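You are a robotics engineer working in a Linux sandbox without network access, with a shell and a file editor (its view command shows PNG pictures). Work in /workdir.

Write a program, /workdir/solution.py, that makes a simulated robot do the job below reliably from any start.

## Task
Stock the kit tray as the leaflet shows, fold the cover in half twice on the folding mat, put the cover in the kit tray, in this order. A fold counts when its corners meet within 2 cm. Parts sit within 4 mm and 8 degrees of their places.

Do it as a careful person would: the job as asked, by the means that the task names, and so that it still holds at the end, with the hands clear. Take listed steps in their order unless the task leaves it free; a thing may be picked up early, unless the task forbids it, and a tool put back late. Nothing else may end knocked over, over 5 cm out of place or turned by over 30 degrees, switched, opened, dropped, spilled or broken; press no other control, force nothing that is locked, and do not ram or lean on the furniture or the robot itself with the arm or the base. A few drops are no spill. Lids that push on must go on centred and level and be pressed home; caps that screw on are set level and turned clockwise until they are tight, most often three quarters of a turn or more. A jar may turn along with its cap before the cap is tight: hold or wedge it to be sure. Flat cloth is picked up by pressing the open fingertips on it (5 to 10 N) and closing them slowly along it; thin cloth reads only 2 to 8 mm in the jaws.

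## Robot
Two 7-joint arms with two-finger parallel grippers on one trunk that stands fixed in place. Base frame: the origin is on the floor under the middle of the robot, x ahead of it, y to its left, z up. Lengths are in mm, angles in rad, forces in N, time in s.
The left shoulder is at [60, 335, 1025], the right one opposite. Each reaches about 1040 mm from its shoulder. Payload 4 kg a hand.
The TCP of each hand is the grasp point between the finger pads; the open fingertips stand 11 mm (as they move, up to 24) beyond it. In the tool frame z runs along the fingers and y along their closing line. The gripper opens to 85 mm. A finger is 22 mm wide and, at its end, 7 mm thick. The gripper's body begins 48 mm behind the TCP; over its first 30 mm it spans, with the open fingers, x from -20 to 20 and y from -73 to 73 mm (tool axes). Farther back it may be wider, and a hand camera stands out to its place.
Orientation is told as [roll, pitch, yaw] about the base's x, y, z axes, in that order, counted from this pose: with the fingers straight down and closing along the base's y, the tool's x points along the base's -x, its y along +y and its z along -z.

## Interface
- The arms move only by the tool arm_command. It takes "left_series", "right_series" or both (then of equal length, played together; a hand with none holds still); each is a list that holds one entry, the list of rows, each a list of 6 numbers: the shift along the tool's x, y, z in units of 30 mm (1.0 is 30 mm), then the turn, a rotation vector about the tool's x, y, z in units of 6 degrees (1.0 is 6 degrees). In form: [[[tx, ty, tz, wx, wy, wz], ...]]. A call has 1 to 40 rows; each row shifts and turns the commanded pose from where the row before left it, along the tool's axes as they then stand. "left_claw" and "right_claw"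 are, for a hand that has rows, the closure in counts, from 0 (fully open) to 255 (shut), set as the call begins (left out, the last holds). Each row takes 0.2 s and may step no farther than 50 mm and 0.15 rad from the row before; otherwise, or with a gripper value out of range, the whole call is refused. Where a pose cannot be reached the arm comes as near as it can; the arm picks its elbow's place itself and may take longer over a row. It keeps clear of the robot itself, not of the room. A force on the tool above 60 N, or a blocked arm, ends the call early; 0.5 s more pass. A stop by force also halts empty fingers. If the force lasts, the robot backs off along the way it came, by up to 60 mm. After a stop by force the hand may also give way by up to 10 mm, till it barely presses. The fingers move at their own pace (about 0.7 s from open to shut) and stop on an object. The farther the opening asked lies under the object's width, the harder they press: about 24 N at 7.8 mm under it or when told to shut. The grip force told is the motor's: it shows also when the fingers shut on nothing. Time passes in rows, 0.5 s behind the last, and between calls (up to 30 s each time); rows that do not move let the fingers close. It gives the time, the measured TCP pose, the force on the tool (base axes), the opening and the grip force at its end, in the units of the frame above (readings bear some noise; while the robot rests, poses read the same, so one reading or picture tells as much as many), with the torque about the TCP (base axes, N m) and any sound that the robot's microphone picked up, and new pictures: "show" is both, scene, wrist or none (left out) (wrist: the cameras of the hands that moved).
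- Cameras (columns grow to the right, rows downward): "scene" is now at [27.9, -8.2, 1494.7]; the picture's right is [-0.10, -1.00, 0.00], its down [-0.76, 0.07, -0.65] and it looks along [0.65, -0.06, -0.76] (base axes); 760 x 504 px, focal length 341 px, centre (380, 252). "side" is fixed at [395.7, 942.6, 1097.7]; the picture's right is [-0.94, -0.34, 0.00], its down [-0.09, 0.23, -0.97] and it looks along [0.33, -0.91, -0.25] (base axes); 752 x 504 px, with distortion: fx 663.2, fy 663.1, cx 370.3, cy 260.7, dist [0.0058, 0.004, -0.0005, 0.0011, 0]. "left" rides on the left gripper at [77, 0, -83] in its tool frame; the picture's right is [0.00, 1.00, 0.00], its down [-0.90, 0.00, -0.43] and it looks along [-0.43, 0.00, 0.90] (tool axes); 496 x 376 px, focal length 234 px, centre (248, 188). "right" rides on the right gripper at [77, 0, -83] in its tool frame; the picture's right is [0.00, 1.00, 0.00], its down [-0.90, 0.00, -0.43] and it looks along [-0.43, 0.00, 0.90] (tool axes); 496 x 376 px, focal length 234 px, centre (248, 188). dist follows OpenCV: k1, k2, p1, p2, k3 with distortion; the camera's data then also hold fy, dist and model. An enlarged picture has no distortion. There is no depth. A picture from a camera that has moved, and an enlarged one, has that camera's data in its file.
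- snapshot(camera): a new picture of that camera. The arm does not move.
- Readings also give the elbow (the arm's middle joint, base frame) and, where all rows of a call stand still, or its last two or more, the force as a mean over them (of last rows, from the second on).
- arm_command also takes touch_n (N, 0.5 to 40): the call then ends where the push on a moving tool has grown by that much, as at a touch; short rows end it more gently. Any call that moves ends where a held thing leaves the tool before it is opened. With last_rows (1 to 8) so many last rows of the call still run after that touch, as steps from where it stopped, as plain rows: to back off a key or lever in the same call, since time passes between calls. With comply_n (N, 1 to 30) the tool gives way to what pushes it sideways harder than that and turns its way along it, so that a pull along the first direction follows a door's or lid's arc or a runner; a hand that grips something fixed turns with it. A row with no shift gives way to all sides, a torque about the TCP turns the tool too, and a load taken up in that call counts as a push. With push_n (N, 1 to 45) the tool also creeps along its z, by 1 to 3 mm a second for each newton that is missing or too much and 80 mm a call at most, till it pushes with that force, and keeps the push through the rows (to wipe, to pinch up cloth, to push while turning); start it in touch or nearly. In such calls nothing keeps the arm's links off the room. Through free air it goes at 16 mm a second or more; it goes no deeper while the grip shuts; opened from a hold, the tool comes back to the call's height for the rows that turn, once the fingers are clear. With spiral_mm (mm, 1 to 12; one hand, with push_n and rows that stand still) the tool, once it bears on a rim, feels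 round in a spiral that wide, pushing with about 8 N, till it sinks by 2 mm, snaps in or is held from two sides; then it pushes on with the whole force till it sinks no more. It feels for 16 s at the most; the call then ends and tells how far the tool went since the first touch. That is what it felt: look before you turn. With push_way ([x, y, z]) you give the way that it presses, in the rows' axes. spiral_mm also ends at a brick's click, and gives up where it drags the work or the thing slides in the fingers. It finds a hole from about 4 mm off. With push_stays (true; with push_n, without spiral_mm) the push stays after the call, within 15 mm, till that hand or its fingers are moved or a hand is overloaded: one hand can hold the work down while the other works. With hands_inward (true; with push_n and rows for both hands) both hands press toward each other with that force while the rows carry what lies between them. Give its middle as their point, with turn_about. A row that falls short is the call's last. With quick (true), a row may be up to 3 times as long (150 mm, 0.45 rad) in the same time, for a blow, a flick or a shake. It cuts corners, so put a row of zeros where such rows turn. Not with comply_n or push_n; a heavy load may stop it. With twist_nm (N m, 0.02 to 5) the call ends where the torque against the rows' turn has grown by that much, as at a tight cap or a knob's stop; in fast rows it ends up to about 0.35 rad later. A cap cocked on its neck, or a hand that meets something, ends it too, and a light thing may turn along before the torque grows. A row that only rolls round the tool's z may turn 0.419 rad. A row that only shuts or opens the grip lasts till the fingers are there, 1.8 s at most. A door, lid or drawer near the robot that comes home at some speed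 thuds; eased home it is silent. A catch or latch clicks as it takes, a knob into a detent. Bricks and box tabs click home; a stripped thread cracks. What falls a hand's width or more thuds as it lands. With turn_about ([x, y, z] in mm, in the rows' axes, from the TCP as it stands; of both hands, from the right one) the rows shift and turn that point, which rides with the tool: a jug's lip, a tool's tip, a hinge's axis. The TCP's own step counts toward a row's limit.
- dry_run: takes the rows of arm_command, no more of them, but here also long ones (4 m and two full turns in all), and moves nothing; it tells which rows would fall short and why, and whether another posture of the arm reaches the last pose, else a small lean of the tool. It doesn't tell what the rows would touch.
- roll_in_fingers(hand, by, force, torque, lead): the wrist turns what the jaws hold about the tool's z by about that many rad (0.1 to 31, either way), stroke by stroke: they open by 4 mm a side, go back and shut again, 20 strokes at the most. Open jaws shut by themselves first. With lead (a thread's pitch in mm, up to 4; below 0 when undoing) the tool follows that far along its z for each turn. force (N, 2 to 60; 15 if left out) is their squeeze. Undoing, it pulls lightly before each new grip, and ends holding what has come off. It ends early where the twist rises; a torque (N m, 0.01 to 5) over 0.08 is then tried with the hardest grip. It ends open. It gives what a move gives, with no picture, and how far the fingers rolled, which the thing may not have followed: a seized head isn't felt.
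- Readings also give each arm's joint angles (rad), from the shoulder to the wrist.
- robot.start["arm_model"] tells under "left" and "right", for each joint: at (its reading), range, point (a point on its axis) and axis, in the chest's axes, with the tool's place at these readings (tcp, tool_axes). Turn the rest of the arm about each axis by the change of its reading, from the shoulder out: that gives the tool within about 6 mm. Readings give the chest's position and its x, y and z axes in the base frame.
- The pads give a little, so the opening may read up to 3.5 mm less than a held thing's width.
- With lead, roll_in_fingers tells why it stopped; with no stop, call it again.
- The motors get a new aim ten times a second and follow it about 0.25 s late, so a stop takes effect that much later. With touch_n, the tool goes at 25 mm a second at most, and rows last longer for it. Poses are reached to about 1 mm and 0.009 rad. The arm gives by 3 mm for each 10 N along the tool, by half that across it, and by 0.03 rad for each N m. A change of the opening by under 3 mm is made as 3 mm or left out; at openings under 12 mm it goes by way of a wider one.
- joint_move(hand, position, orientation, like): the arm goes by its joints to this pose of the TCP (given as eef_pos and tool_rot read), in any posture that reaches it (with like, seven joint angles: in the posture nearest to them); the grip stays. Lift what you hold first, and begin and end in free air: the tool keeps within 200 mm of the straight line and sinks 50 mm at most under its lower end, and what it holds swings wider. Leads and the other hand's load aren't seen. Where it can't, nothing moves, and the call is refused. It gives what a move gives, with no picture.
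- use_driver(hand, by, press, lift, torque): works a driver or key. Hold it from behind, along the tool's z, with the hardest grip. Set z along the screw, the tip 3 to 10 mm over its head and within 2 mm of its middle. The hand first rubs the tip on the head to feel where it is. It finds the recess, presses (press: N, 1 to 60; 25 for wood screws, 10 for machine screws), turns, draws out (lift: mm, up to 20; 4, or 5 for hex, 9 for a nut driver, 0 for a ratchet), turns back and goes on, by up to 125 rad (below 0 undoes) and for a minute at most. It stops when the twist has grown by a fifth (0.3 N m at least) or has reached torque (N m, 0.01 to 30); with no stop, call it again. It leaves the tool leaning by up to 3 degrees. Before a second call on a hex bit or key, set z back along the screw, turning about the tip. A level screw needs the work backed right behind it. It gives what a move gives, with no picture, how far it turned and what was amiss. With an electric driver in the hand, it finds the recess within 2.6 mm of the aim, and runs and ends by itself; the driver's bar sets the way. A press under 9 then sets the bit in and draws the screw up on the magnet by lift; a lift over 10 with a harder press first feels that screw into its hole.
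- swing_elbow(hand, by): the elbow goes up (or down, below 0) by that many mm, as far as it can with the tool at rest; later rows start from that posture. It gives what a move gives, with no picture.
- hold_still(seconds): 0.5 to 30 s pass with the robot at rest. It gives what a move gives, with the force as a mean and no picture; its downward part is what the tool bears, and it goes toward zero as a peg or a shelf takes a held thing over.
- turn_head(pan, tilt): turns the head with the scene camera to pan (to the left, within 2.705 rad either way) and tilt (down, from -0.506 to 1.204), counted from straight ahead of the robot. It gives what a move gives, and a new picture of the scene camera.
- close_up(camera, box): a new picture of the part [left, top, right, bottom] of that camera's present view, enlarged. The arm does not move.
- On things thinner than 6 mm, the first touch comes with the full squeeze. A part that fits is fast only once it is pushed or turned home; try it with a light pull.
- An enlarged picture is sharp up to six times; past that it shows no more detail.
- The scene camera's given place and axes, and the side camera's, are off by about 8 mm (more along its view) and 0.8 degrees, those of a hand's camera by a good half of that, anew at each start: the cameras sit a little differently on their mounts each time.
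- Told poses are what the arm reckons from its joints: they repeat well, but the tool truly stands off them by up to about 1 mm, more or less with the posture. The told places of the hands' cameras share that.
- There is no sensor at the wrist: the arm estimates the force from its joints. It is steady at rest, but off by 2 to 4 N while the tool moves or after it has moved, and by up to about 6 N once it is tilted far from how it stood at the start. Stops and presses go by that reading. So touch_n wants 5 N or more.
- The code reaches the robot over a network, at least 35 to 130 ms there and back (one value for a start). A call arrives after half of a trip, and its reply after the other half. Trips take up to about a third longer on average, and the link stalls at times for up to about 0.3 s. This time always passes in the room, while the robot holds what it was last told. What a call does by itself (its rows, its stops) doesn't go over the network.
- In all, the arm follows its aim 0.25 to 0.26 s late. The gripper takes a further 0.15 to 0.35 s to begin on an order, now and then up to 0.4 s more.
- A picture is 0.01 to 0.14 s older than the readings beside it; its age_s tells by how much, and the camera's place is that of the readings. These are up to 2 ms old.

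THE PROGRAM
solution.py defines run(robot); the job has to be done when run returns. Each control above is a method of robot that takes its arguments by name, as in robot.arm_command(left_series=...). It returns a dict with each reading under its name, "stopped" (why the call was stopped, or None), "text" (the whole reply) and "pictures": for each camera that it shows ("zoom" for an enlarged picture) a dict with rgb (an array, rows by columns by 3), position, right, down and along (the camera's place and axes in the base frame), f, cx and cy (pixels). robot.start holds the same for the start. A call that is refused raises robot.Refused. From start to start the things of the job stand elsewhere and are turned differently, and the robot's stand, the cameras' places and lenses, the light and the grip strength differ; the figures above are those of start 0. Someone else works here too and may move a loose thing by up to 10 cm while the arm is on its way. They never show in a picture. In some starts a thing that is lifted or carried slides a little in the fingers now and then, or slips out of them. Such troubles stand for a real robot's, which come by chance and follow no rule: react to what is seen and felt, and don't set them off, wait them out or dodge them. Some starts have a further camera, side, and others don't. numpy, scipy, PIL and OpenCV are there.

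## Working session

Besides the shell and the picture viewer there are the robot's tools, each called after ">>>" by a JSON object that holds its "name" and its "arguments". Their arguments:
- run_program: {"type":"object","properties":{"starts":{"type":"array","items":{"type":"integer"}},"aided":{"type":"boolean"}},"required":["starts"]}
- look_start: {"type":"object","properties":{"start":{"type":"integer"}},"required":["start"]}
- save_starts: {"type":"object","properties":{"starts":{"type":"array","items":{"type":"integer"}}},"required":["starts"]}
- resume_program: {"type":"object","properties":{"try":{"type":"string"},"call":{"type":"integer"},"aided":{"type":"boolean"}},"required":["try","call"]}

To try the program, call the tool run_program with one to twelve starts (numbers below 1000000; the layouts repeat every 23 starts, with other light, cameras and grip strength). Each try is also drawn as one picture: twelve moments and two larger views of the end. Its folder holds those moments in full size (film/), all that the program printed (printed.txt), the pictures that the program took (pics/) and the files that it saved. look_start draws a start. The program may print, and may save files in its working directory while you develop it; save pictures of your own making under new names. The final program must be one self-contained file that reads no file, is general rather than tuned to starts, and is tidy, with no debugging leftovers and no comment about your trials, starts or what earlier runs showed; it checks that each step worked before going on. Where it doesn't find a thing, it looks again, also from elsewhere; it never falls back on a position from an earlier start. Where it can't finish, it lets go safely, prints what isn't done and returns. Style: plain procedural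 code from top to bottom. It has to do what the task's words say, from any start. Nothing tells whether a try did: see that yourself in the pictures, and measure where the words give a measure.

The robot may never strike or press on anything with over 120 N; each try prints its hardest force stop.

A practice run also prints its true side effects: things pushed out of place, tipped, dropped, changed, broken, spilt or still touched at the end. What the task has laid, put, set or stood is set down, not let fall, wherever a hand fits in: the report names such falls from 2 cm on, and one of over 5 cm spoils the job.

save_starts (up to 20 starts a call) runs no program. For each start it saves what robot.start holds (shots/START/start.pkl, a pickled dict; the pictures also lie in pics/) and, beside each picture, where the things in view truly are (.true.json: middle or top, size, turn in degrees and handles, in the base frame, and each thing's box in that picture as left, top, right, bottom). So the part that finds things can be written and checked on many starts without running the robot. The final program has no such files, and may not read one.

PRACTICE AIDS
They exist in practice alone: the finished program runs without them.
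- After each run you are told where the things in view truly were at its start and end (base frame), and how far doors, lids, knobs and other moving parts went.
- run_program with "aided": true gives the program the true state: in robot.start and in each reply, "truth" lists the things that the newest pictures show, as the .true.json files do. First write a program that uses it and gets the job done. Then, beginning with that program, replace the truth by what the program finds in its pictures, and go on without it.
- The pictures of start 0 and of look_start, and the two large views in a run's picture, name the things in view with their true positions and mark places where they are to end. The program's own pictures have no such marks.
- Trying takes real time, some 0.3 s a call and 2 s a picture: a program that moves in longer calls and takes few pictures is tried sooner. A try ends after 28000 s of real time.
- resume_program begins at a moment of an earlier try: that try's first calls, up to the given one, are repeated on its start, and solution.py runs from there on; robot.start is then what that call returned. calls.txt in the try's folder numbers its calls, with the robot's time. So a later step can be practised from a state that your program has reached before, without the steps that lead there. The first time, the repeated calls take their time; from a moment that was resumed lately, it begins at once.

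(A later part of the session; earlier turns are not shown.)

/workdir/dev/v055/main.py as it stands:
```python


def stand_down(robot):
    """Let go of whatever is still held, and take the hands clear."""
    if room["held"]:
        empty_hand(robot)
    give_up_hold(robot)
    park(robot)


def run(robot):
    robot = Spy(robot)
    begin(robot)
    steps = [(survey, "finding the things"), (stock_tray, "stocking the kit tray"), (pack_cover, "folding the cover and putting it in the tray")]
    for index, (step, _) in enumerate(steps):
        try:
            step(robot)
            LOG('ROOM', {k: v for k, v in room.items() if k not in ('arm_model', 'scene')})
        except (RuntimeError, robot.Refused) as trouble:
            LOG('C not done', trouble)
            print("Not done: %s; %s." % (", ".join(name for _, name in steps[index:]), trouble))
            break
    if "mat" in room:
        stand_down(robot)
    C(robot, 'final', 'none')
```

```bash
cd /workdir; ls; ls dev dev/v055; for f in head motion vision survey stock rescue cloth fold main; do echo "== $f"; diff dev/v055/$f.py dev/$f.py | head -80; done
```

```text
__pycache__
dev
pics
runs
shots
solution.py
start0
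view
dev:
BA007.pkl
E007.pkl
allenv.py
base0.py
base1.py
box.pkl
cam.py
cl.sh
cloth.py
cloth_032.py
cloth_old.py
cloth_v13.py
corner.py
data.py
dbg.py
exp10.py
exp11.py
exp12.py
exp13.py
exp14.py
exp15.py
exp2.py
exp3.py
exp4.py
exp5.py
exp6.py
exp7.py
exp8.py
exp9.py
exp_common.py
fin.py
fold.py
fold_032.py
fold_047.py
fold_050.py
fold_054.py
fold_v13.py
fold_v14.py
head.py
kin.py
lg.sh
main.py
mk.sh
mkd.sh
mkr.py
motion.py
names.py
rescue.py
sheet.py
sl.sh
sp.sh
stock.py
survey.py
t_56.py
t_acc.py
t_acc2.py
t_along.py
t_asym.py
t_ba.py
t_box.py
t_box2.py
t_cal.py
t_coarse.py
t_col.py
t_corn.py
t_corner.py
t_cover.py
t_crop.py
t_edge.py
t_face.py
t_face2.py
t_fing.py
t_flat.py
t_fold.py
t_fold1.py
t_fold2.py
t_fold3.py
t_gap.py
t_hang2.py
t_hang3.py
t_laid.py
t_lead.py
t_mesh.py
t_mock.py
t_moved.py
t_peg.py
t_pick.py
t_pinch.py
t_pinch2.py
t_plan.py
t_red.py
t_reg.py
t_replay.py
t_resc.py
t_resc2.py
t_resc3.py
t_resc4.py
t_same.py
t_seq.py
t_shear.py
t_sheet.py
t_side.py
t_skew.py
t_spr.py
t_stage.py
t_strip.py
t_strip2.py
t_tips.py
t_tray.py
t_view.py
t_view2.py
v055
vision.py
x1.py
x10.py
x11.py
x12.py
x13.py
x14.py
x15.py
x15b.py
x16.py
x17.py
x18.py
x19.py
x2.py
x20.py
x21.py
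x22.py
x3.py
x4.py
x5.py
x6.py
x7.py
x8.py
x9.py
xc.py

dev/v055:
cloth.py
fold.py
head.py
main.py
motion.py
rescue.py
stock.py
survey.py
vision.py
== head
28,29c28,31
< TRAY_BLOCKS = np.array([(x, 0, 2, 145, TRAY_RIM) for x in (-158, -78, 158)] + [(0, y, 160, 2, TRAY_RIM) for y in (-143, 143)]
<                        + [(PEG_ROW, y, 38, 1.5, 18) for y in (-126, -90)] + [(PEG_ROW, y, 4, 4, PEG_TOP) for y in (108, 36, -36)])
---
> TRAY_BLOCKS = np.array([(x, 0, 2, 145, TRAY_RIM) for x in (-158, -78, 158)]
>                        + [(0, y, 160, 2, TRAY_RIM) for y in (-143, 143)]
>                        + [(PEG_ROW, y, 38, 1.5, 18) for y in (-126, -90)]
>                        + [(PEG_ROW, y, 4, 4, PEG_TOP) for y in (108, 36, -36)])
39c41
< FOLD_LIMITS = 17, 18, 20, 30
---
> FOLD_LIMITS = 19, 19, 20, 30
== motion
2a3,4
> # ---- Moving the arms
> 
31a34
>     """The tool's x, y and z, as columns, at a hand pose."""
39a43
>     """Place and axes of the tool as last read."""
44a49
>     """The hand's pose as last read, with its yaw counted on past full turns."""
56a62
>     """How far the fingertips stand beyond the TCP at this opening."""
64a71
>     """The yaw with the least wrist turn at which the jaws close along this bearing."""
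68a76
>     """The forearm's direction when the wrist is at this place and the elbow is up."""
92a101
>     """The tool's place and axes, and each joint's point and axis, at these joint angles."""
103a113
>     """The joint angles that the arm will have when it has gone on to a nearby pose."""
112a123
>     """How far the elbow hangs under its highest place, and where it is."""
120a132
>     """How many poses of the path can be run before the elbow sinks too low or comes near the wall."""
131a144
>     """Keep the readings of a reply."""
137a151
>     """The rows of arm_command that lead through these poses."""
146a161
>     """Move the hands through their poses, raising an elbow on the way if need be. True if they arrived."""
167c182,183
<         count = max(min([count] + [sum(abs(pose[3] - here(hand)[3]) < 2.9 for pose in path) for hand, path in paths.items()]), 1)
---
>         half_turns = [sum(abs(pose[3] - here(hand)[3]) < 2.9 for pose in path) for hand, path in paths.items()]
>         count = max(min(count, *half_turns), 1)
179a196
>     """Rest for some rows, while the jaws move or the fingers press."""
== vision
2a3,4
> # ---- Reading the pictures
> 
7a10
>     """The picture with its camera shifted (mm) and turned (mrad) along its own axes."""
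23a27
>     """A new, enlarged picture of the part of this one that shows the points."""
41a46
>     """Where the sight lines through these pixels meet the level z."""
56a62
>     """An array of evenly spaced points from low to high."""
60a67
>     """The colours that the picture shows at the grid's points on the level z."""
68a76
>     """How far one colour channel outweighs another, whatever the brightness."""
102a111
>     """How far points lie outside a rectangle; below 0 inside it."""
163a173
>     """How far the marked edge points lie from the rectangle's sides."""
182a193
>     """The image's mean over a ring around each of its cells."""
232c243
<     """The convex outline, in pixels, of the largest patch of this colour within the solid that the window spans, or None."""
---
>     """The convex outline in pixels of the largest patch of this colour, within the window's solid; or None."""
261,262c272,273
<             fits.append(least_squares(lambda state: box_misses(picture, outline, at_level(state, z), turn(UP * state[2])),
<                                       np.r_[on_level(picture, outline.mean(0), z - 20)[:2], yaw],
---
>             guess = np.r_[on_level(picture, outline.mean(0), z - 20)[:2], yaw]
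>             fits.append(least_squares(lambda s: box_misses(picture, outline, at_level(s, z), turn(UP * s[2])), guess,
267a279,283
> def is_missing(kind, loose):
>     """Whether the kit has more parts of this kind than these loose ones and those in the tray."""
>     return sum(part[0] == kind for part in loose + room["stocked"]) < sum(step[0] == kind for step in KIT)
> 
> 
269c285
<     """The parts that stand outside the tray, each as (kind, frame)."""
---
>     """The parts that stand on the table beside the tray and the mat, each as (kind, frame)."""
271,276c287,293
<     loose = (outside(room["tray"], TRAY_SIZE, grid) > 8) & (grid[..., 0] < room["tray"][0] + 130)
<     scores = {kind: loose * sum(cv2.dilate(round_scores(picture, kind, grid, room["table"] + PARTS[kind][1]), np.ones((3, 3)))
<                                 for picture in pictures) for kind in ("spool", "coil", "reel")}
<     while len(parts) < 5:
<         wanted = [kind for kind in scores if sum(k == kind for k, _ in parts) < sum(step[0] == kind for step in KIT)]
<         kind = max(wanted, key=lambda name: scores[name].max())
---
>     loose = (outside(room["tray"], TRAY_SIZE, grid) > 8) & (outside(room["mat"], MAT_SIZE, grid) > -20)
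>     loose &= grid[..., 0] < room["tray"][0] + 150
>     tops = {kind: room["table"] + PARTS[kind][1] for kind in ("spool", "coil", "reel")}
>     scores = {kind: loose * sum(cv2.dilate(round_scores(picture, kind, grid, top), np.ones((3, 3)))
>                                 for picture in pictures) for kind, top in tops.items()}
>     while any(is_missing(kind, parts) for kind in scores):
>         kind = max((name for name in scores if is_missing(name, parts)), key=lambda name: scores[name].max())
322c339,340
<     room.update(error=dict(zip(CAMERAS, state[:18].reshape(3, 6))), mat=state[18:21], tray=state[21:24], table=state[24])
---
>     room.update(error=dict(zip(CAMERAS, state[:18].reshape(3, 6))),
>                 mat=state[18:21], tray=state[21:24], table=state[24])
326a345
>     """Set each camera's gains so that the mat and the tray come out grey."""
== survey
2a3,4
> # ---- Finding the things
> 
18a21
>     """Place the table, the mat and the tray roughly; True if they were found."""
41,42c44,46
<     rights = [over_tray(*pose) for pose in ((-200, 110, 300, -1.57), (-265, -150, 300, -3.14, 0.3), (-200, 0, 170, -3.14, 0.25),
<                                             (-200, -50, 290, -4.6), (-265, 150, 300, -3.14, 0.3))]
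---
>     rights = [over_tray(*pose) for pose in ((-200, 110, 300, -1.57), (-265, -150, 300, -3.14, 0.3),
>                                             (-200, 0, 170, -3.14, 0.25), (-200, -50, 290, -4.6),
>                                             (-265, 150, 300, -3.14, 0.3))]
44,45c48,51
<         move(robot, {"left": parked("left") if left is None else left, "right": right}, rest=2, grip={"left": 85, "right": 85})
<         shots += [(hand, robot.snapshot(camera=hand)["pictures"][hand]) for hand in ("right", "left")[:1 + (left is not None)]]
---
>         poses = {"left": parked("left") if left is None else left, "right": right}
>         move(robot, poses, rest=2, grip={"left": 85, "right": 85})
>         for hand in ["right"] if left is None else ["right", "left"]:
>             shots.append((hand, robot.snapshot(camera=hand)["pictures"][hand]))
56a63,70
> def look_down(robot, x, y, height):
>     """A picture from the right hand over this place of the tray's frame."""
>     pose = over_tray(x, y, height, -np.pi, 0.3)
>     pose[1] = max(pose[1], room["wall"] + 150)
>     move(robot, {"right": pose}, rest=2, grip={"right": 85})
>     return snap(robot, "right")
> 
> 
58,64c72,73
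<     """Find the tray and the loose parts anew, from four places above them."""
<     views = []
<     for x, y in ((-275, -150), (-275, 0), (-275, 170), (-130, 0)):
<         pose = over_tray(x, y, height, -np.pi, 0.3)
<         pose[1] = max(pose[1], room["wall"] + 150)
<         move(robot, {"right": pose}, rest=2, grip={"right": 85})
<         views.append(snap(robot, "right"))
---
>     """Find the tray and the loose parts anew from above, and look farther around if a part is missing."""
>     views = [look_down(robot, x, y, height) for x, y in ((-275, -150), (-275, 0), (-275, 170), (-130, 0))]
71a81,83
>     if any(is_missing(kind, room["parts"]) for kind in PARTS):
>         views += [look_down(robot, x, y, 300) for x, y in ((-90, -170), (-60, 150), (-60, 260), (-250, 290))]
>         room["parts"] = find_parts(views)
== stock
2a3,4
> # ---- Putting a part in its place
> 
12,13c14,15
<     points += [(*radius * heading(angle), z) for z, radius in ((-80, 38), (-115, 40), (-150, 47), (-200, 47), (-310, 52))
<                for angle in np.arange(0, 6.2, 0.4)]
---
>     wrist = (-80, 38), (-115, 40), (-150, 47), (-200, 47), (-310, 52)
>     points += [(*radius * heading(angle), z) for z, radius in wrist for angle in np.arange(0, 6.2, 0.4)]
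18a21
>     """The least gap between the points and a part that stands this high over the table."""
65a69
>     """The yaw at which the hand has room to put this part in its place."""
68,69c72,74
<     return max(yaws, key=lambda yaw: min(clearance(grasp_pose(kind, place_in_tray(y), floor, yaw, lean, width), width + 7,
<                                                    room["parts"]), 5) - 0.4 * abs(yaw + 2.3))
---
>     poses = [grasp_pose(kind, place_in_tray(y), floor, yaw, lean, width) for yaw in yaws]
>     gaps = [min(clearance(pose, width + 7, room["parts"]), 5) for pose in poses]
>     return yaws[np.argmax(gaps - 0.4 * abs(yaws + 2.3))]
112a118
>     """Go down on a part and close the jaws; True if they hold something of its width."""
227a234
>     """Take a part of this kind from the table to its place; True if it is seated, and still to be let go."""
== rescue
2a3,4
> # ---- Setting up fallen parts, and stocking the whole tray
> 
18,19c20,22
<     return ([(kind, at_level(frame, room["table"] + PARTS[kind][1] / 2)) for kind, frame in room["parts"]]
<             + [(kind, at_level(place_in_tray(y), room["table"] + TRAY_FLOOR + foot + PARTS[kind][1] / 2)) for kind, y, foot in room["stocked"]])
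---
>     parts = [(kind, frame, 0) for kind, frame in room["parts"]]
>     parts += [(kind, place_in_tray(y), TRAY_FLOOR + foot) for kind, y, foot in room["stocked"]]
>     return [(kind, at_level(frame, room["table"] + foot + PARTS[kind][1] / 2)) for kind, frame, foot in parts]
22a26
>     """The corners of a block that stands on the table."""
37,38c41,47
<     hidden = [middle + solid(name, (-2, -1)) for name, middle in known_parts() if name != "box"] * (kind in ("coil", "reel"))
<     hidden += [block(room["mat"], MAT_SIZE + 8, 40)] * (kind != "box") + [block(room["tray"], TRAY_SIZE + 6, TRAY_RIM + 1)] * (kind == "reel")
---
>     if kind == "box":
>         return picture
>     hidden = [block(room["mat"], MAT_SIZE + 8, 40)]
>     if kind != "spool":
>         hidden += [middle + solid(name, (-2, -1)) for name, middle in known_parts() if name != "box"]
>     if kind == "reel":
>         hidden.append(block(room["tray"], TRAY_SIZE + 6, TRAY_RIM + 1))
41c50
<     return blacked(dict(picture, rgb=picture["rgb"] * (on_table | (kind == "box"))[..., None]), hidden)
---
>     return blacked(dict(picture, rgb=picture["rgb"] * on_table[..., None]), hidden)
44,45c53,54
< def fit_fallen(pictures, kind, near):
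<     """Middle and axes of a part, however it lies, from its outlines in the pictures, or None."""
---
> def find_fallen(pictures, kind, near=None):
>     """Middle and axes of a part, however it lies, around the place or anywhere about the tray; or None."""
51c60,61
<     colour, pictures = dict(spool=is_thread, coil=is_webbing, reel=is_pale, box=is_red)[kind], [showing_only(picture, kind) for picture in pictures]
---
>     colour = dict(spool=is_thread, coil=is_webbing, reel=is_pale, box=is_red)[kind]
>     pictures = [showing_only(picture, kind) for picture in pictures]
57,58c67,68
<     seen = [(picture, outline) for picture, outline in seen
<             if outline is not None and outline.min() > 1 and (outline.max(0) < np.array(picture["rgb"].shape[1::-1]) - 2).all()]
---
>     seen = [(picture, outline) for picture, outline in seen if outline is not None and outline.min() > 1
>             and (outline.max(0) < np.array(picture["rgb"].shape[1::-1]) - 2).all()]
61c71
<     start = np.r_[np.median([on_level(picture, outline.mean(0), room["table"] + 25) for picture, outline in seen], axis=0), 0, 0, 0]
---
>     middle = np.median([on_level(picture, outline.mean(0), room["table"] + 25) for picture, outline in seen], axis=0)
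63,64c73,75
<     fit, frame = min(((least_squares(misses, start, args=(frame,), loss="cauchy", f_scale=1.5, x_scale=[1] * 3 + [0.03] * 3, max_nfev=30), frame)
<                       for frame in frames), key=lambda entry: entry[0].cost)
---
>     fits = [least_squares(misses, np.r_[middle, 0, 0, 0], args=(frame,), loss="cauchy", f_scale=1.5,
>                           x_scale=[1] * 3 + [0.03] * 3, max_nfev=30) for frame in frames]
>     fit, frame = min(zip(fits, frames), key=lambda entry: entry[0].cost)
73,93d83
< def find_stray_reel(pictures):
<     """Middle and axes of a reel in the tray, which only its hole tells from the pale floor, or None."""
<     grid, levels = lattice(room["tray"][:2] - 190, room["tray"][:2] + 190, 2.0), room["table"] + np.arange(26, 80, 4)
<     scores = np.array([np.sort([round_scores(picture, "reel", grid, level, 0) for picture in pictures], axis=0)[:-1].sum(0) for level in levels])
<     tops = [middle + UP * PARTS[kind][1] / 2 for kind, middle in known_parts()]
<     while scores.max() > 0.7:
<         level, row, column = peak(scores)
<         top = at_level(grid[row, column], levels[level])
<         holes = [hole_in(picture, top) for picture in pictures if all(norm(project(picture, top) - project(picture, other)) > 12 for other in tops)]
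<         LOG('stray', top, round(scores.max(), 2), [hole and np.round(hole[1:], 1).tolist() for hole in holes])
<         if sum(hole is not None and abs(hole[1] - HOLE) + abs(hole[2] - HOLE) < 1.6 for hole in holes) > 1:
<             return top - UP * PARTS["reel"][1] / 2, np.eye(3)
<         scores[:, np.linalg.norm(grid - top[:2], axis=-1) < 12] = 0
<     return None
< 
< 
< def find_fallen(pictures, kind, near=None):
<     """A part that is not among the known ones, looked for around the place, or on all the table about the tray."""
<     return fit_fallen(pictures, kind, near) or (find_stray_reel(pictures) if kind == "reel" else None)
< 
< 
94a85
>     """A pose that leans toward the hand camera's side."""
97a89,92
== cloth
2a3,4
> # ---- Handling the cover and spreading it out
> 
9c11,12
<     return (tint(rgb, 0, 2) > 0.2 - 0.1 * glare) & (tint(rgb, 1, 2) > 0.14 - 0.05 * glare) & (abs(tint(rgb, 0, 1) - 0.09) < 0.19)
---
>     yellow = (tint(rgb, 0, 2) > 0.2 - 0.1 * glare) & (tint(rgb, 1, 2) > 0.14 - 0.05 * glare)
>     return yellow & (abs(tint(rgb, 0, 1) - 0.09) < 0.19)
16c19,20
<     contours = cv2.findContours(cv2.morphologyEx(yellow, cv2.MORPH_OPEN, np.ones((3, 3))), cv2.RETR_EXTERNAL, cv2.CHAIN_APPROX_NONE)[0]
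---
>     yellow = cv2.morphologyEx(yellow, cv2.MORPH_OPEN, np.ones((3, 3)))
>     contours = cv2.findContours(yellow, cv2.RETR_EXTERNAL, cv2.CHAIN_APPROX_NONE)[0]
60c64,65
<     return zoom_on(robot, "scene", room["scene"], at_level([low, high, (low[0], high[1]), (high[0], low[1])], mat_top())), low, high
---
>     region = at_level([low, high, (low[0], high[1]), (high[0], low[1])], mat_top())
>     return zoom_on(robot, "scene", room["scene"], region), low, high
68c73
<         if outline is not None and (spare > 40 or (outline.min(0) > low + 3).all() and (outline.max(0) < high - 4).all()):
---
>         if outline is not None and (spare > 40 or ((outline > low + 3) & (outline < high - 4)).all()):
78c83,84
<             note(robot.joint_move(hand=hand, position=parked(hand)[:3].tolist(), orientation=[0, 0, np.pi], like=EASY_JOINTS))
---
>             note(robot.joint_move(hand=hand, position=parked(hand)[:3].tolist(), orientation=[0, 0, np.pi],
>                                   like=EASY_JOINTS))
93c99,100
<         points = outline[(first + np.int32(np.linspace(0.12, 0.88, 40) * ((last - first) % len(outline)))) % len(outline)]
---
>         steps = np.int32(np.linspace(0.12, 0.88, 40) * ((last - first) % len(outline)))
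>         points = outline[(first + steps) % len(outline)]
110a118
>     """Whether the outline is about that of a rectangle of this size."""
128c136,137
<     pose = reaching(hand, at_level(spot, mat_top() + 80), yaw_for(hand, closing), heading(closing + np.pi / 2), most=0.8, tip=tip_length(PINCH))
---
>     pose = reaching(hand, at_level(spot, mat_top() + 80), yaw_for(hand, closing), heading(closing + np.pi / 2),
>                     most=0.8, tip=tip_length(PINCH))
164c173,174
<     count, labels, stats, _ = cv2.connectedComponentsWithStats(cv2.morphologyEx(np.uint8(yellow), cv2.MORPH_OPEN, np.ones((3, 3))))
---
>     yellow = cv2.morphologyEx(np.uint8(yellow), cv2.MORPH_OPEN, np.ones((3, 3)))
>     count, labels, stats, _ = cv2.connectedComponentsWithStats(yellow)
183c193,195
<     return dict(push_n=float(force + np.clip(now[hand + "_force"][2], -2, 4)), push_way=(measured(hand)[1].T @ -UP).tolist())
---
>     """The options that press the fingers straight down with this force."""
>     return dict(push_n=float(force + np.clip(now[hand + "_force"][2], -2, 4)),
>                 push_way=(measured(hand)[1].T @ -UP).tolist())
186a199
>     """Press the open fingertips on the cloth and close them; True if they hold some of it."""
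207c220,222
<     return pose is not None and move(robot, {hand: shifted(pose, z=80)}, grip={hand: PINCH}) and pinch_flat(robot, hand, pose, 6.5)
---
>     if pose is None or not move(robot, {hand: shifted(pose, z=80)}, grip={hand: PINCH}):
>         return False
>     return pinch_flat(robot, hand, pose, 6.5)
210a226
>     """One try at the planned spot: whether the hand holds cloth, or None if it did not get there."""
245a262
>     """Where the closed fingertips are."""
265c282,283
<     if not (move(robot, {hand: skimming(hand, place) for hand, place in places.items()}, step=10) and all(map(grips_cloth, places))):
---
>     poses = {hand: skimming(hand, place) for hand, place in places.items()}
>     if not (move(robot, poses, step=10) and all(map(grips_cloth, places))):
281c299,300
<             carry_cloth(robot, {hand: [(*point[:2], 350, yaw), (x, y - 60, 480, yaw), (x, y - 60, 400, yaw), (x, y + 60, 30, yaw)]})
---
>             route = (*point[:2], 350), (x, y - 60, 480), (x, y - 60, 400), (x, y + 60, 30)
>             carry_cloth(robot, {hand: [(*station, yaw) for station in route]})
294c313,314
<     costs = [plan["cost"] + tip["flaw"] + 1.5 * max(tip["outward"] @ unit(middle), 0) * (tip["flaw"] > 1) for plan, tip in zip(plans, tips)]
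---
>     costs = [plan["cost"] + tip["flaw"] + 1.5 * max(tip["outward"] @ unit(middle), 0) * (tip["flaw"] > 1)
>              for plan, tip in zip(plans, tips)]
299c319
<     """Hang the cover from the left hand and trail it over the mat; its last tip is a corner, which the right hand takes."""
---
== fold
3c3,5
< def lip_pose(x, y, z, jaws):
---
> # ---- Folding the cover and stowing it
> 
> def lip_pose(x, y, z, jaws=CLAMP):
11c13,14
<     route = [lip_pose(x - 20, max(y - 150, -30), 120, CLAMP), lip_pose(x - 10, y, 20, CLAMP), lip_pose(x, y, -26, CLAMP)]
---
>     """Bring the right hand, nearly level and open, in front of the table's edge and just under its top."""
>     route = [lip_pose(x - 20, max(y - 150, -30), 120), lip_pose(x - 10, y, 20), lip_pose(x, y, -26)]
21,22c24,25
<         move(robot, {"right": lip_pose(touches[-1] - 10, y, -26, CLAMP)}, rest=1)
<         if len(touches) > 7 or move(robot, {"right": lip_pose(near + 10, y, -26, CLAMP)}, step=4, touch_n=5):
---
>         move(robot, {"right": lip_pose(touches[-1] - 10, y, -26)}, rest=1)
>         if len(touches) > 7 or move(robot, {"right": lip_pose(near + 10, y, -26)}, step=4, touch_n=5):
24c27
<         touches.append(here("right")[0] - lip_pose(0, y, -26, CLAMP)[0])
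---
>         touches.append(here("right")[0] - lip_pose(0, y, -26)[0])
27c30
<     move(robot, {"right": [lip_pose(near - 70, y, -26, CLAMP), lip_pose(near - 80, y - 50, 120, CLAMP), parked("right")]})
---
>     move(robot, {"right": [lip_pose(near - 70, y, -26), lip_pose(near - 80, y - 50, 120), parked("right")]})
38a42
>     """How far along the line the cover's middle lies, or None if the cover is not about this long there."""
51c55
<     """The x at which the top layer, and that at which the whole cover, ends toward the robot in this box of the frame."""
---
>     """The x at which the top layer ends toward the robot in this box of the frame, and that of the whole cover."""
69c73,74
<     pose = np.r_[at_level(local_to_base(frame, (-40, 75)), mat_top() + 200), home_yaw(hand) + np.pi / 2 + frame[2], 0, 0]
---
>     lens = at_level(local_to_base(frame, (-40, 75)), mat_top() + 200)
>     pose = np.r_[lens, home_yaw(hand) + np.pi / 2 + frame[2], 0, 0]
78c83,84
<     across, ahead = unit(corners[2:].mean(0) - corners[:2].mean(0)), bearing(corners[1:3].mean(0) - corners[[0, 3]].mean(0))
---
>     across = unit(corners[2:].mean(0) - corners[:2].mean(0))
>     ahead = bearing(corners[1:3].mean(0) - corners[[0, 3]].mean(0))
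83,84c89,91
<     move(robot, {hand: shifted(pose, z=depth / 2 - 15) for hand, pose in poses.items()}, rest=2, grip={hand: PINCH for hand in HANDS})
<     for hand, side in zip(HANDS, (1, -1)):
---
>     move(robot, {hand: shifted(pose, z=depth / 2 - 15) for hand, pose in poses.items()}, rest=2,
>          grip={hand: PINCH for hand in HANDS})
>     for hand, side, nearer in zip(HANDS, (1, -1), (1, 3.5)):
88c95
<         poses[hand][:2] += (off - 1) * heading(ahead)
---
>         poses[hand][:2] += (off - nearer) * heading(ahead)
95,96c102,103
<         return {hand: [(room["edge"] + x, room["mat"][1] + side * width / 2, height, yaws[hand] - ahead) for x, height in route]
<                 for hand, side in zip(HANDS, (1, -1))}
---
>         return {hand: [(room["edge"] + x, room["mat"][1] + side * width / 2, height, yaws[hand] - ahead)
>                        for x, height in route] for hand, side in zip(HANDS, (1, -1))}
98c105,106
<     if not (carry_cloth(robot, {hand: [(*points[hand], height, yaws[hand]) for height in (100, high)] for hand in HANDS}, step=20)
---
>     lifts = {hand: [(*points[hand], height, yaws[hand]) for height in (100, high)] for hand in HANDS}
>     if not (carry_cloth(robot, lifts, step=20)
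110c118,119
<     ends = [near_edges(picture, np.r_[place, 0], (-25, -18), (50, 18)) for place in (corners[0] + (0, 32), corners[3] - (0, 32))]
---
>     places = corners[0] + (0, 32), corners[3] - (0, 32)
>     ends = [near_edges(picture, np.r_[place, 0], (-25, -18), (50, 18)) for place in places]
112c121
<     return all(top - whole < limit - 5 for top, whole in ends)
---
>     return all(top - whole < limit - 6 for top, whole in ends)
128c137
<             and move(robot, {"right": [lip_pose(x + dx, y, z, CLAMP) for dx, z in ((0, -26), (0, 9), (4, 11))]}, step=8)):
---
>             and move(robot, {"right": [lip_pose(x + dx, y, z) for dx, z in ((0, -26), (0, 9), (4, 11))]}, step=8)):
137c146
<     """Lift the strip by the middles of its long sides, draw it up over the table's edge and steer its fold toward the tray.
---
>     """Lift the strip by the middles of its long sides, draw it up over the table's edge and steer it toward the tray.
== main
2a3,13
> # ---- The whole job
> 
> def begin(robot):
>     """Take the first readings, and start with nothing known of the room."""
>     now.clear()
>     room.clear()
>     note(robot.start)
>     room.update(arm_model=robot.start["arm_model"], stocked=[], held=None,
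>                 error={camera: np.zeros(6) for camera in CAMERAS}, gain={camera: np.ones(3) for camera in CAMERAS})
> 
> 
5,8c16,22
<     if room["held"]:
<         empty_hand(robot)
<     give_up_hold(robot)
<     park(robot)
---
>     try:
>         if room["held"]:
>             empty_hand(robot)
>         give_up_hold(robot)
>         park(robot)
>     except robot.Refused as trouble:
>         print("The hands could not be parked: %s" % trouble)
11a26
>     """Do the steps in their order; if one cannot be done, say what is left and stop safely."""
14c29,30
<     steps = [(survey, "finding the things"), (stock_tray, "stocking the kit tray"), (pack_cover, "folding the cover and putting it in the tray")]
---
>     steps = [(survey, "finding the things"), (stock_tray, "stocking the kit tray"),
>              (pack_cover, "folding the cover and putting it in the tray")]
19,21c35,37
<         except (RuntimeError, robot.Refused) as trouble:
<             LOG('C not done', trouble)
<             print("Not done: %s; %s." % (", ".join(name for _, name in steps[index:]), trouble))
---
>         except Exception as trouble:
>             LOG('C not done', trouble, __import__('traceback').format_exc())
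>             print("Not done: %s (%s)." % (", ".join(name for _, name in steps[index:]), trouble))
```

```bash
cd /workdir; cat dev/fold.py dev/main.py
```

```text
# ---- Folding the cover and stowing it

def lip_pose(x, y, z, jaws=CLAMP):
    """The right hand pointing at the table's edge, with the end of its lower pad at this height over the table."""
    pose = vec(x, y, room["table"] + z, -np.pi / 2, CLAMP_LEAN, 0)
    pose[:3] += jaws / 2 * vec(np.cos(CLAMP_LEAN), 0, np.sin(CLAMP_LEAN)) - tip_length(jaws) * axes(pose)[:, 2]
    return pose


def come_to_edge(robot, x, y):
    """Bring the right hand, nearly level and open, in front of the table's edge and just under its top."""
    route = [lip_pose(x - 20, max(y - 150, -30), 120), lip_pose(x - 10, y, 20), lip_pose(x, y, -26)]
    return move(robot, {"right": route}, grip={"right": CLAMP}, rest=1)


def feel_edge(robot):
    """Find the table's near edge by touching it until two touches agree."""
    near, y = room["mat"][0] - MAT_SIZE[0] / 2, max(room["mat"][1] - 100, 90)
    touches = [near - 50]
    come_to_edge(robot, near - 60, y)
    while len(touches) < 3 or abs(touches[-1] - touches[-2]) > 2.5:
        move(robot, {"right": lip_pose(touches[-1] - 10, y, -26)}, rest=1)
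        if len(touches) > 7 or move(robot, {"right": lip_pose(near + 10, y, -26)}, step=4, touch_n=5):
            raise RuntimeError("the table's edge was not found")
        touches.append(here("right")[0] - lip_pose(0, y, -26)[0])
    room["edge"] = touches[-1]
    LOG('C edge', touches)
    move(robot, {"right": [lip_pose(near - 70, y, -26), lip_pose(near - 80, y - 50, 120), parked("right")]})


def ends_along(picture, place, way, reach):
    """Where the cover begins and ends on the line through the place, counted along its bearing."""
    grid = lattice((-reach, -8), (reach + 0.1, 8.1), 0.5)
    run = grid[is_cover(plan_view(picture, local_to_base(np.r_[place, way], grid), mat_top() + 2)).mean(1) > 0.5, 0, 0]
    LOG('C along', place, round(way, 2), run[[0, -1]] if len(run) else None)
    return run[[0, -1]] if len(run) else vec(0, 0)


def middle_along(picture, place, way, length):
    """How far along the line the cover's middle lies, or None if the cover is not about this long there."""
    first, last = ends_along(picture, place, way, length / 2 + 45)
    return (first + last) / 2 if abs(last - first - length) < 25 else None


def first_lines(view):
    """In each row of a plan view, the index at which the top layer ends: at a fine line or with the cloth."""
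    shade = cv2.GaussianBlur(np.log(np.ascontiguousarray(view).sum(-1) + 10), (0, 0), 0.8, sigmaY=3)
    sharp = np.abs(shade - cv2.GaussianBlur(shade, (0, 1), 2))
    return np.argmax((sharp > 0.008 + 4 * np.median(sharp)) | ~is_cover(view), axis=1)


def near_edges(picture, frame, low, high):
    """The x at which the top layer ends toward the robot in this box of the frame, and that of the whole cover."""
    grid = lattice(low, high, 0.4)[::-1].transpose(1, 0, 2)
    view = plan_view(picture, local_to_base(frame, grid), mat_top() + 1.5)
    return grid[0, 0, 0] - 0.4 * np.median([first_lines(view), np.argmin(is_cover(view), axis=1)], axis=1)


def loose_tips(picture, frame):
    """The corners that show in the packet's outline near the frame's origin, in that frame."""
    outline = cover_outline(picture, frame[:2] - 80, frame[:2] + 80)
    if outline is None:
        return np.zeros((1, 2))
    outline = base_to_local(frame, outline)
    inward = outline @ (1, -1)
    return outline[(inward == minimum_filter1d(inward, 7, mode="wrap")) & (inward < inward.min() + 32)]


def look_from_beyond(robot, hand, frame):
    """An enlarged picture of the cover's edge at the frame's origin, from the side to which the frame's y points."""
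    lens = at_level(local_to_base(frame, (-40, 75)), mat_top() + 200)
    pose = np.r_[lens, home_yaw(hand) + np.pi / 2 + frame[2], 0, 0]
    move(robot, {hand: shifted(pose, *-axes(pose) @ HAND_CAMERA)}, rest=2, grip={hand: 85})
    region = at_level(local_to_base(frame, lattice((-45, -85), (96, 46), 10)), mat_top())
    return zoom_on(robot, hand, snap(robot, hand), region)


def first_fold(robot, corners):
    """Lift the cover by the middles of its sides, so that it hangs in halves, and draw it up over the table's edge."""
    depth = COVER_SIZE[0]
    across = unit(corners[2:].mean(0) - corners[:2].mean(0))
    ahead = bearing(corners[1:3].mean(0) - corners[[0, 3]].mean(0))
    spots = {"left": corners[2:].mean(0) - 22 * across, "right": corners[:2].mean(0) + 22 * across}
    poses = {hand: pinch_pose(hand, spot, ahead) for hand, spot in spots.items()}
    if any(pose is None for pose in poses.values()):
        return False
    move(robot, {hand: shifted(pose, z=depth / 2 - 15) for hand, pose in poses.items()}, rest=2,
         grip={hand: PINCH for hand in HANDS})
    for hand, side, nearer in zip(HANDS, (1, -1), (1, 3.5)):
        off = middle_along(snap(robot, hand), spots[hand] - 14 * side * across, ahead, depth)
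        if off is None:
            return False
        poses[hand][:2] += (off - nearer) * heading(ahead)
    if not all(pinch_flat(robot, hand, pose) for hand, pose in poses.items()):
        return False
    points, yaws = {hand: pinch_point(hand)[:2] for hand in HANDS}, {hand: here(hand)[3] for hand in HANDS}
    width, high, end = norm(points["left"] - points["right"]), depth / 2 + 35, depth / 2 - 31

    def abreast(*route):
        return {hand: [(room["edge"] + x, room["mat"][1] + side * width / 2, height, yaws[hand] - ahead)
                       for x, height in route] for hand, side in zip(HANDS, (1, -1))}

    lifts = {hand: [(*points[hand], height, yaws[hand]) for height in (100, high)] for hand in HANDS}
    if not (carry_cloth(robot, lifts, step=20)
            and carry_cloth(robot, abreast((-51, high), (-51, 110)), step=25)
            and carry_cloth(robot, abreast((39, 60), (end - 21, 24), (end, 12)), step=20)):
        return False
    stay(robot, HANDS, 3, grip={hand: 30 for hand in HANDS})
    carry_cloth(robot, abreast((end, 100)))
    return True


def halves_meet(robot, corners, limit):
    """Whether the strip's top layer comes as far as the lower one at both its ends."""
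    picture = look_at_mat(robot)[0]
    places = corners[0] + (0, 32), corners[3] - (0, 32)
    ends = [near_edges(picture, np.r_[place, 0], (-25, -18), (50, 18)) for place in places]
    LOG('C halves', [round(top - whole) for top, whole in ends])
    return all(top - whole < limit - 6 for top, whole in ends)


def top_lead(robot, frame):
    """How far the packet's upper half reaches past the lower one at the loose corners; below 0 if it falls short."""
    picture = look_at_mat(robot)[0]
    tips = loose_tips(picture, frame)
    right, left = tips[np.argmin(tips[:, 1])], tips[np.argmax(tips[:, 1])]
    top = near_edges(picture, frame, right - (12, 34), (max(left[0], right[0]) + 22, right[1] - 12))[0]
    return (left - right).mean() * (1 if top - right[0] > max((left - right)[0] / 2, 7) else -1)


def clamp_overhang(robot, y):
    """Take both layers where they stand out over the table's edge: one finger under them, one over them."""
    x = room["edge"] - 1
    if not (come_to_edge(robot, x - 30, y)
            and move(robot, {"right": [lip_pose(x + dx, y, z) for dx, z in ((0, -26), (0, 9), (4, 11))]}, step=8)):
        return False
    for jaws in (40, 26, 13, 0):
        move(robot, {"right": lip_pose(x + 4, y, 11, jaws)}, grip={"right": jaws}, rest=1)
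    stay(robot, ["right"], 1)
    return opening("right") > 1.6


def second_fold(robot, corners):
    """Lift the strip by the middles of its long sides, draw it up over the table's edge and steer it toward the tray.

    The right hand's roll shifts one half against the other, so the strip is laid anew until its corners meet.
    """
    length, along = COVER_SIZE[1], bearing(corners[2:].mean(0) - corners[:2].mean(0))
    near, far = vec(room["edge"] + 15, corners[[0, 3], 1].mean()), corners[1:3].mean(0) - vec(26, 0)
    pose = pinch_pose("left", far, along)
    if pose is None or not move(robot, {"left": shifted(pose, z=length / 2 - 20)}, rest=2, grip={"left": PINCH}):
        return False
    picture = snap(robot, "left")
    offs = [middle_along(picture, place, along, length) for place in (near, far)]
    crease = ends_along(picture, far, 0, 60)[1]
    if None in offs or abs(crease - 26) > 20:
        return False
    far += (crease - 26, offs[1] + 6)
    pose = pinch_pose("left", far, along)
    if pose is None or not (clamp_overhang(robot, near[1] + offs[0] + 16) and pinch_flat(robot, "left", pose)):
        return False
    left, right, yaw = pinch_point("left"), pinch_point("right"), here("left")[3]
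    (x, y, _), half, quarter = (left + right) / 2, (left - right)[0] / 2, np.pi / 2

    def carry(*route, step=15):
        """Move the line between the hands through (x, y, height, bearing, right hand's roll)."""
        goals = {"left": [], "right": []}
        for x, y, height, way, roll in route:
            goals["left"].append(held_at("left", vec(x, y) + half * heading(way), height, yaw + way))
            lean = (1.0 if roll else 1.25) * heading(way)
            pose = np.r_[vec(x, y) - half * heading(way), mat_top() + height + 2, way - quarter - roll, lean]
            goals["right"].append(shifted(pose, *-tip_length(0) * axes(pose)[:, 2]))
        reached = all(pose is not None for pose in goals["left"]) and move(robot, goals, step=step)
        return reached and all(map(grips_cloth, HANDS))

    edge, lane, high, roll = room["edge"], min(room["mat"][1] + 90, 290), length / 2 + 14, 0.35
    goal = vec(room["tray"][0] + 9 - 0.3 * max(room["mat"][1] - 170, 0), room["mat"][1] - 218)
    lift = (x, y, 20, 0, 0), (x + 30, y, 120, 0, 0)
    for _ in range(3):
        bend = [(goal[0] - 110 + 110 * np.sin(way), lane - 110 + 110 * np.cos(way), 14, quarter - way, roll)
                for way in np.linspace(0, quarter, 7)]
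        if not (carry(*lift, (x + 40, y, high, 0, 0), step=20)
                and carry((x + 20, lane, high, quarter / 3, 0), (x - 30, lane, high, quarter * 2 / 3, 0),
                          (edge - 52, lane, high, quarter, 0), (edge - 52, lane, 70, quarter, 0), step=25)
                and carry((edge + 23, lane, 35, quarter, roll / 2), (edge + 83, lane, 16, quarter, roll), bend[0])
                and carry(*bend[1:])
                and carry((*goal, 14, 0, roll))):
            return False
        lead = top_lead(robot, np.r_[goal + (-92, 180), 0])
        DELTA('laid %d roll %.2f lead %.0f' % (_, roll, lead))
        if -11 < lead < 19:
            break
        lift = (*goal + (-20, 38), 70, 0, roll / 2), (*goal + (-90, 138), 160, 0, 0)
        roll = np.clip(roll + lead / 55, 0.1, 1.2)
    stay(robot, HANDS, 3, grip={"left": 30, "right": 14})
    poses = {hand: here(hand) for hand in HANDS}
    move(robot, {"left": [shifted(poses["left"], z=25), shifted(poses["left"], z=100)],
                 "right": [shifted(poses["right"], x=-30, z=10), shifted(poses["right"], x=-60, z=100)]}, step=12)
    return True


def corners_in(picture, frame):
    """In the packet's frame: the top layer's corner, and the corners of lower layers that stand out beyond it."""
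    tips = loose_tips(picture, frame)
    top = outer = tips[np.argmin(tips @ (1, -1))]
    for _ in range(3):
        grid = lattice((top[0] + 4, outer[1] - 42), (top[0] + 28, outer[1] + 30), 0.4)
        view = plan_view(picture, local_to_base(frame, grid), mat_top() + 1.5)
        y = outer[1] - 42 + 0.4 * np.median(first_lines(view))
        top = vec(near_edges(picture, frame, (outer[0] - 30, y - 18), (outer[0] + 28, y - 2))[0], y)
    lower = tips[np.linalg.norm(tips - top, axis=1) > 5]
    return top, lower if len(lower) else tips


def span_of(points):
    return np.linalg.norm(points[:, None] - points, axis=-1).max()


def pull_top(robot, hand, frame, spot, way):
    """Pinch up the top layer at a spot of the packet's frame, and put it down again farther along this way."""
    if pinch_top(robot, hand, frame, spot):
        DELTA('top pinch %.1f' % opening(hand))
        one_layer = opening(hand) < 4
        lifted, shift = shifted(here(hand), z=12), local_to_base(frame, way * one_layer + (0, 2)) - frame[:2]
        move(robot, {hand: [lifted, shifted(lifted, *shift), shifted(lifted, *shift, -6)]}, step=6, rest=1)
    stay(robot, [hand], 3, grip={hand: 30})
    move(robot, {hand: shifted(here(hand), z=90)}, step=20)


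def match_corners(robot, hand, corners, limit):
    """Draw the top layer's corner onto the lower ones; gives how far apart the corners that show then lie."""
    frame = corner_frame(corners)
    for attempt in range(4):
        top, lower = corners_in(look_from_beyond(robot, hand, frame), frame)
        gap, way = span_of(np.r_[[top], lower]), vec(lower[:, 0].mean() + 2, lower[:, 1].max() - 2) - top
        LOG('C view', '#%d' % _D['n'], True, hand, frame.tolist(), (-40, 75), 200, 0, _D.get('idx'))
        LOG('C corners', top, lower.round().tolist(), 'way', way, 'est %.1f' % gap)
        DELTA('seen')
        matched = way[1] < 5.5 and gap < max(16, span_of(lower) + 2)
        if matched or attempt == 3 or span_of(lower) > limit or way[0] < -16 - 6 * attempt:
            return gap
        pull_top(robot, hand, frame, top + (46, -56), way)


def pinch_fold(robot, corners, inset):
    """Pinch along the middle of the last fold, which gathers all layers."""
    frame, fold = corner_frame(corners), vec(corners[:, 0].mean(), corners[:2, 1].mean())
    inward = heading(frame[2] + np.pi / 2)
    poses = [pinch_pose("right", fold + inset * inward, frame[2] - change) for change in np.arange(0, 0.8, 0.05)]
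    pose = next((pose for pose in poses if pose is not None and norm(pose[4:]) < 0.55), None)
    if pose is None or not move(robot, {"right": shifted(pose, z=90)}, rest=2, grip={"right": PINCH}):
        return False
    pose = shifted(pose, *inward * ends_along(snap(robot, "right"), fold, bearing(inward), 40)[0])
    move(robot, {"right": shifted(pose, z=40)})
    move(robot, {"right": shifted(pose, z=10)}, step=5, touch_n=7)
    return press_and_close(robot, "right")


def draw_into_bay(robot):
    """Draw the packet, held low by its fold, over the rim into the tray's large bay."""
    rim, start = TRAY_SIZE[1] / 2, here("right")
    x, y = base_to_local(room["tray"], pinch_point("right"))
    stations = [(0.25, rim + 65, 34), (0.2, rim + 35, 42), (0.1, rim - 30, 42),
                (0, rim - 110, 25), (0, -62, 16), (0, -82, 14)]
    route = [(*local_to_base(room["tray"], (BAY - 4 + over * (BAY - 4 - x), along)), height, start[3])
             for over, along, height in stations if along < max(y - 25, -70)]
    if move(robot, {"right": shifted(start, z=12)}, step=8):
        carry_cloth(robot, {"right": route}, step=15)


def see_packet(robot):
    """The cover's outline anywhere between the mat and the tray, seen from the right hand, or None."""
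    move(robot, {"right": over_tray(-90, 100, 330, -np.pi, 0.3)}, rest=2, grip={"right": 85})
    picture = blacked(snap(robot, "right"), [middle + solid(kind, (-2, 0)) for kind, middle in known_parts()])
    return cover_outline(picture, room["tray"][:2] - 220, room["mat"][:2] + MAT_SIZE / 2)


def stow_cover(robot, corners):
    """Bring the packet into the tray; gives its corners there, or None if it has come apart or will not go in."""
    bay = np.r_[local_to_base(room["tray"], (BAY, 0)), room["tray"][2]]
    for attempt in range(6):
        TAG('stow', attempt)
        if pinch_fold(robot, corners, 9 + 3 * (attempt % 3)):
            DELTA('pinched')
            draw_into_bay(robot)
        stay(robot, ["right"], 3, grip={"right": 26 if grips_cloth("right") else PINCH})
        rise(robot, 150)
        outline = see_packet(robot)
        DELTA('end')
        C(robot, 'end', 'none')
        if outline is None or not is_rectangle(outline, COVER_SIZE / 2):
            break
        LOG('C bay', outside(bay, BAY_SIZE, outline).max())
        corners = corners_of(outline)
        if outside(bay, BAY_SIZE, outline).max() < 6:
            return corners
    return None


def fetch_back(robot):
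    """If the cover has left the mat for the tray, lift it out by its top layer and bring it back."""
    for attempt in range(3):
        outline = see_packet(robot)
        if outline is None or outside(room["mat"], MAT_SIZE, outline.mean(0)) < 0:
            return
        TAG('fetch', attempt)
        frame = corner_frame(corners_of(outline))
        if pinch_top(robot, "right", frame, base_to_local(frame, outline.mean(0)) * (0.65 + 0.2 * attempt)):
            carry_cloth(robot, {"right": [(*pinch_point("right")[:2], 120, here("right")[3])]}, step=15)
        give_up_hold(robot)


def fold_cover(robot, limit):
    """Spread the cover and fold it twice; gives the packet's corners, or None if it has to be done again."""
    corners = spread_cover(robot)
    C(robot, 'flat')
    MARK()
    TAG('fold 1')
    if not first_fold(robot, corners):
        return None
    outline = see_cover(robot)
    C(robot, 'strip')
    TAG('fold 2')
    corners = corners_of(outline)
    if not (is_rectangle(outline, COVER_SIZE / (2, 1)) and halves_meet(robot, corners, limit)):
        return None
    if not second_fold(robot, corners):
        return None
    outline = see_cover(robot)
    C(robot, 'packet')
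    TAG('match')
    if not (is_rectangle(outline, COVER_SIZE / 2) and match_corners(robot, "left", corners_of(outline), limit) < limit):
        return None
    outline = see_cover(robot)
    C(robot, 'tidy')
    return corners_of(outline) if is_rectangle(outline, COVER_SIZE / 2) else None


def pack_cover(robot):
    """Fold the cover and stow it, all over again and a little less fussily each time that its corners do not meet."""
    park(robot)
    feel_edge(robot)
    room["scene"] = developed("scene", face_head(robot, room["mat"][:2] - vec(0, 100)))
    LOG('ROOM', {k: v for k, v in room.items() if k not in ('arm_model', 'scene')})
    for attempt, limit in enumerate(FOLD_LIMITS):
        if attempt:
            LOG('C again')
            give_up_hold(robot)
            fetch_back(robot)
        corners = fold_cover(robot, limit)
        corners = None if corners is None else stow_cover(robot, corners)
        if corners is not None and match_corners(robot, "right", corners, limit) < min(limit, 20):
            return
    raise RuntimeError("the cover's corners could not be made to meet")


# ---- The whole job

def begin(robot):
    """Take the first readings, and start with nothing known of the room."""
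    now.clear()
    room.clear()
    note(robot.start)
    room.update(arm_model=robot.start["arm_model"], stocked=[], held=None,
                error={camera: np.zeros(6) for camera in CAMERAS}, gain={camera: np.ones(3) for camera in CAMERAS})


def stand_down(robot):
    """Let go of whatever is still held, and take the hands clear."""
    try:
        if room["held"]:
            empty_hand(robot)
        give_up_hold(robot)
        park(robot)
    except robot.Refused as trouble:
        print("The hands could not be parked: %s" % trouble)


def run(robot):
    """Do the steps in their order; if one cannot be done, say what is left and stop safely."""
    robot = Spy(robot)
    begin(robot)
    steps = [(survey, "finding the things"), (stock_tray, "stocking the kit tray"),
             (pack_cover, "folding the cover and putting it in the tray")]
    for index, (step, _) in enumerate(steps):
        try:
            step(robot)
            LOG('ROOM', {k: v for k, v in room.items() if k not in ('arm_model', 'scene')})
        except Exception as trouble:
            LOG('C not done', trouble, __import__('traceback').format_exc())
            print("Not done: %s (%s)." % (", ".join(name for _, name in steps[index:]), trouble))
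            break
    if "mat" in room:
        stand_down(robot)
    C(robot, 'final', 'none')
```

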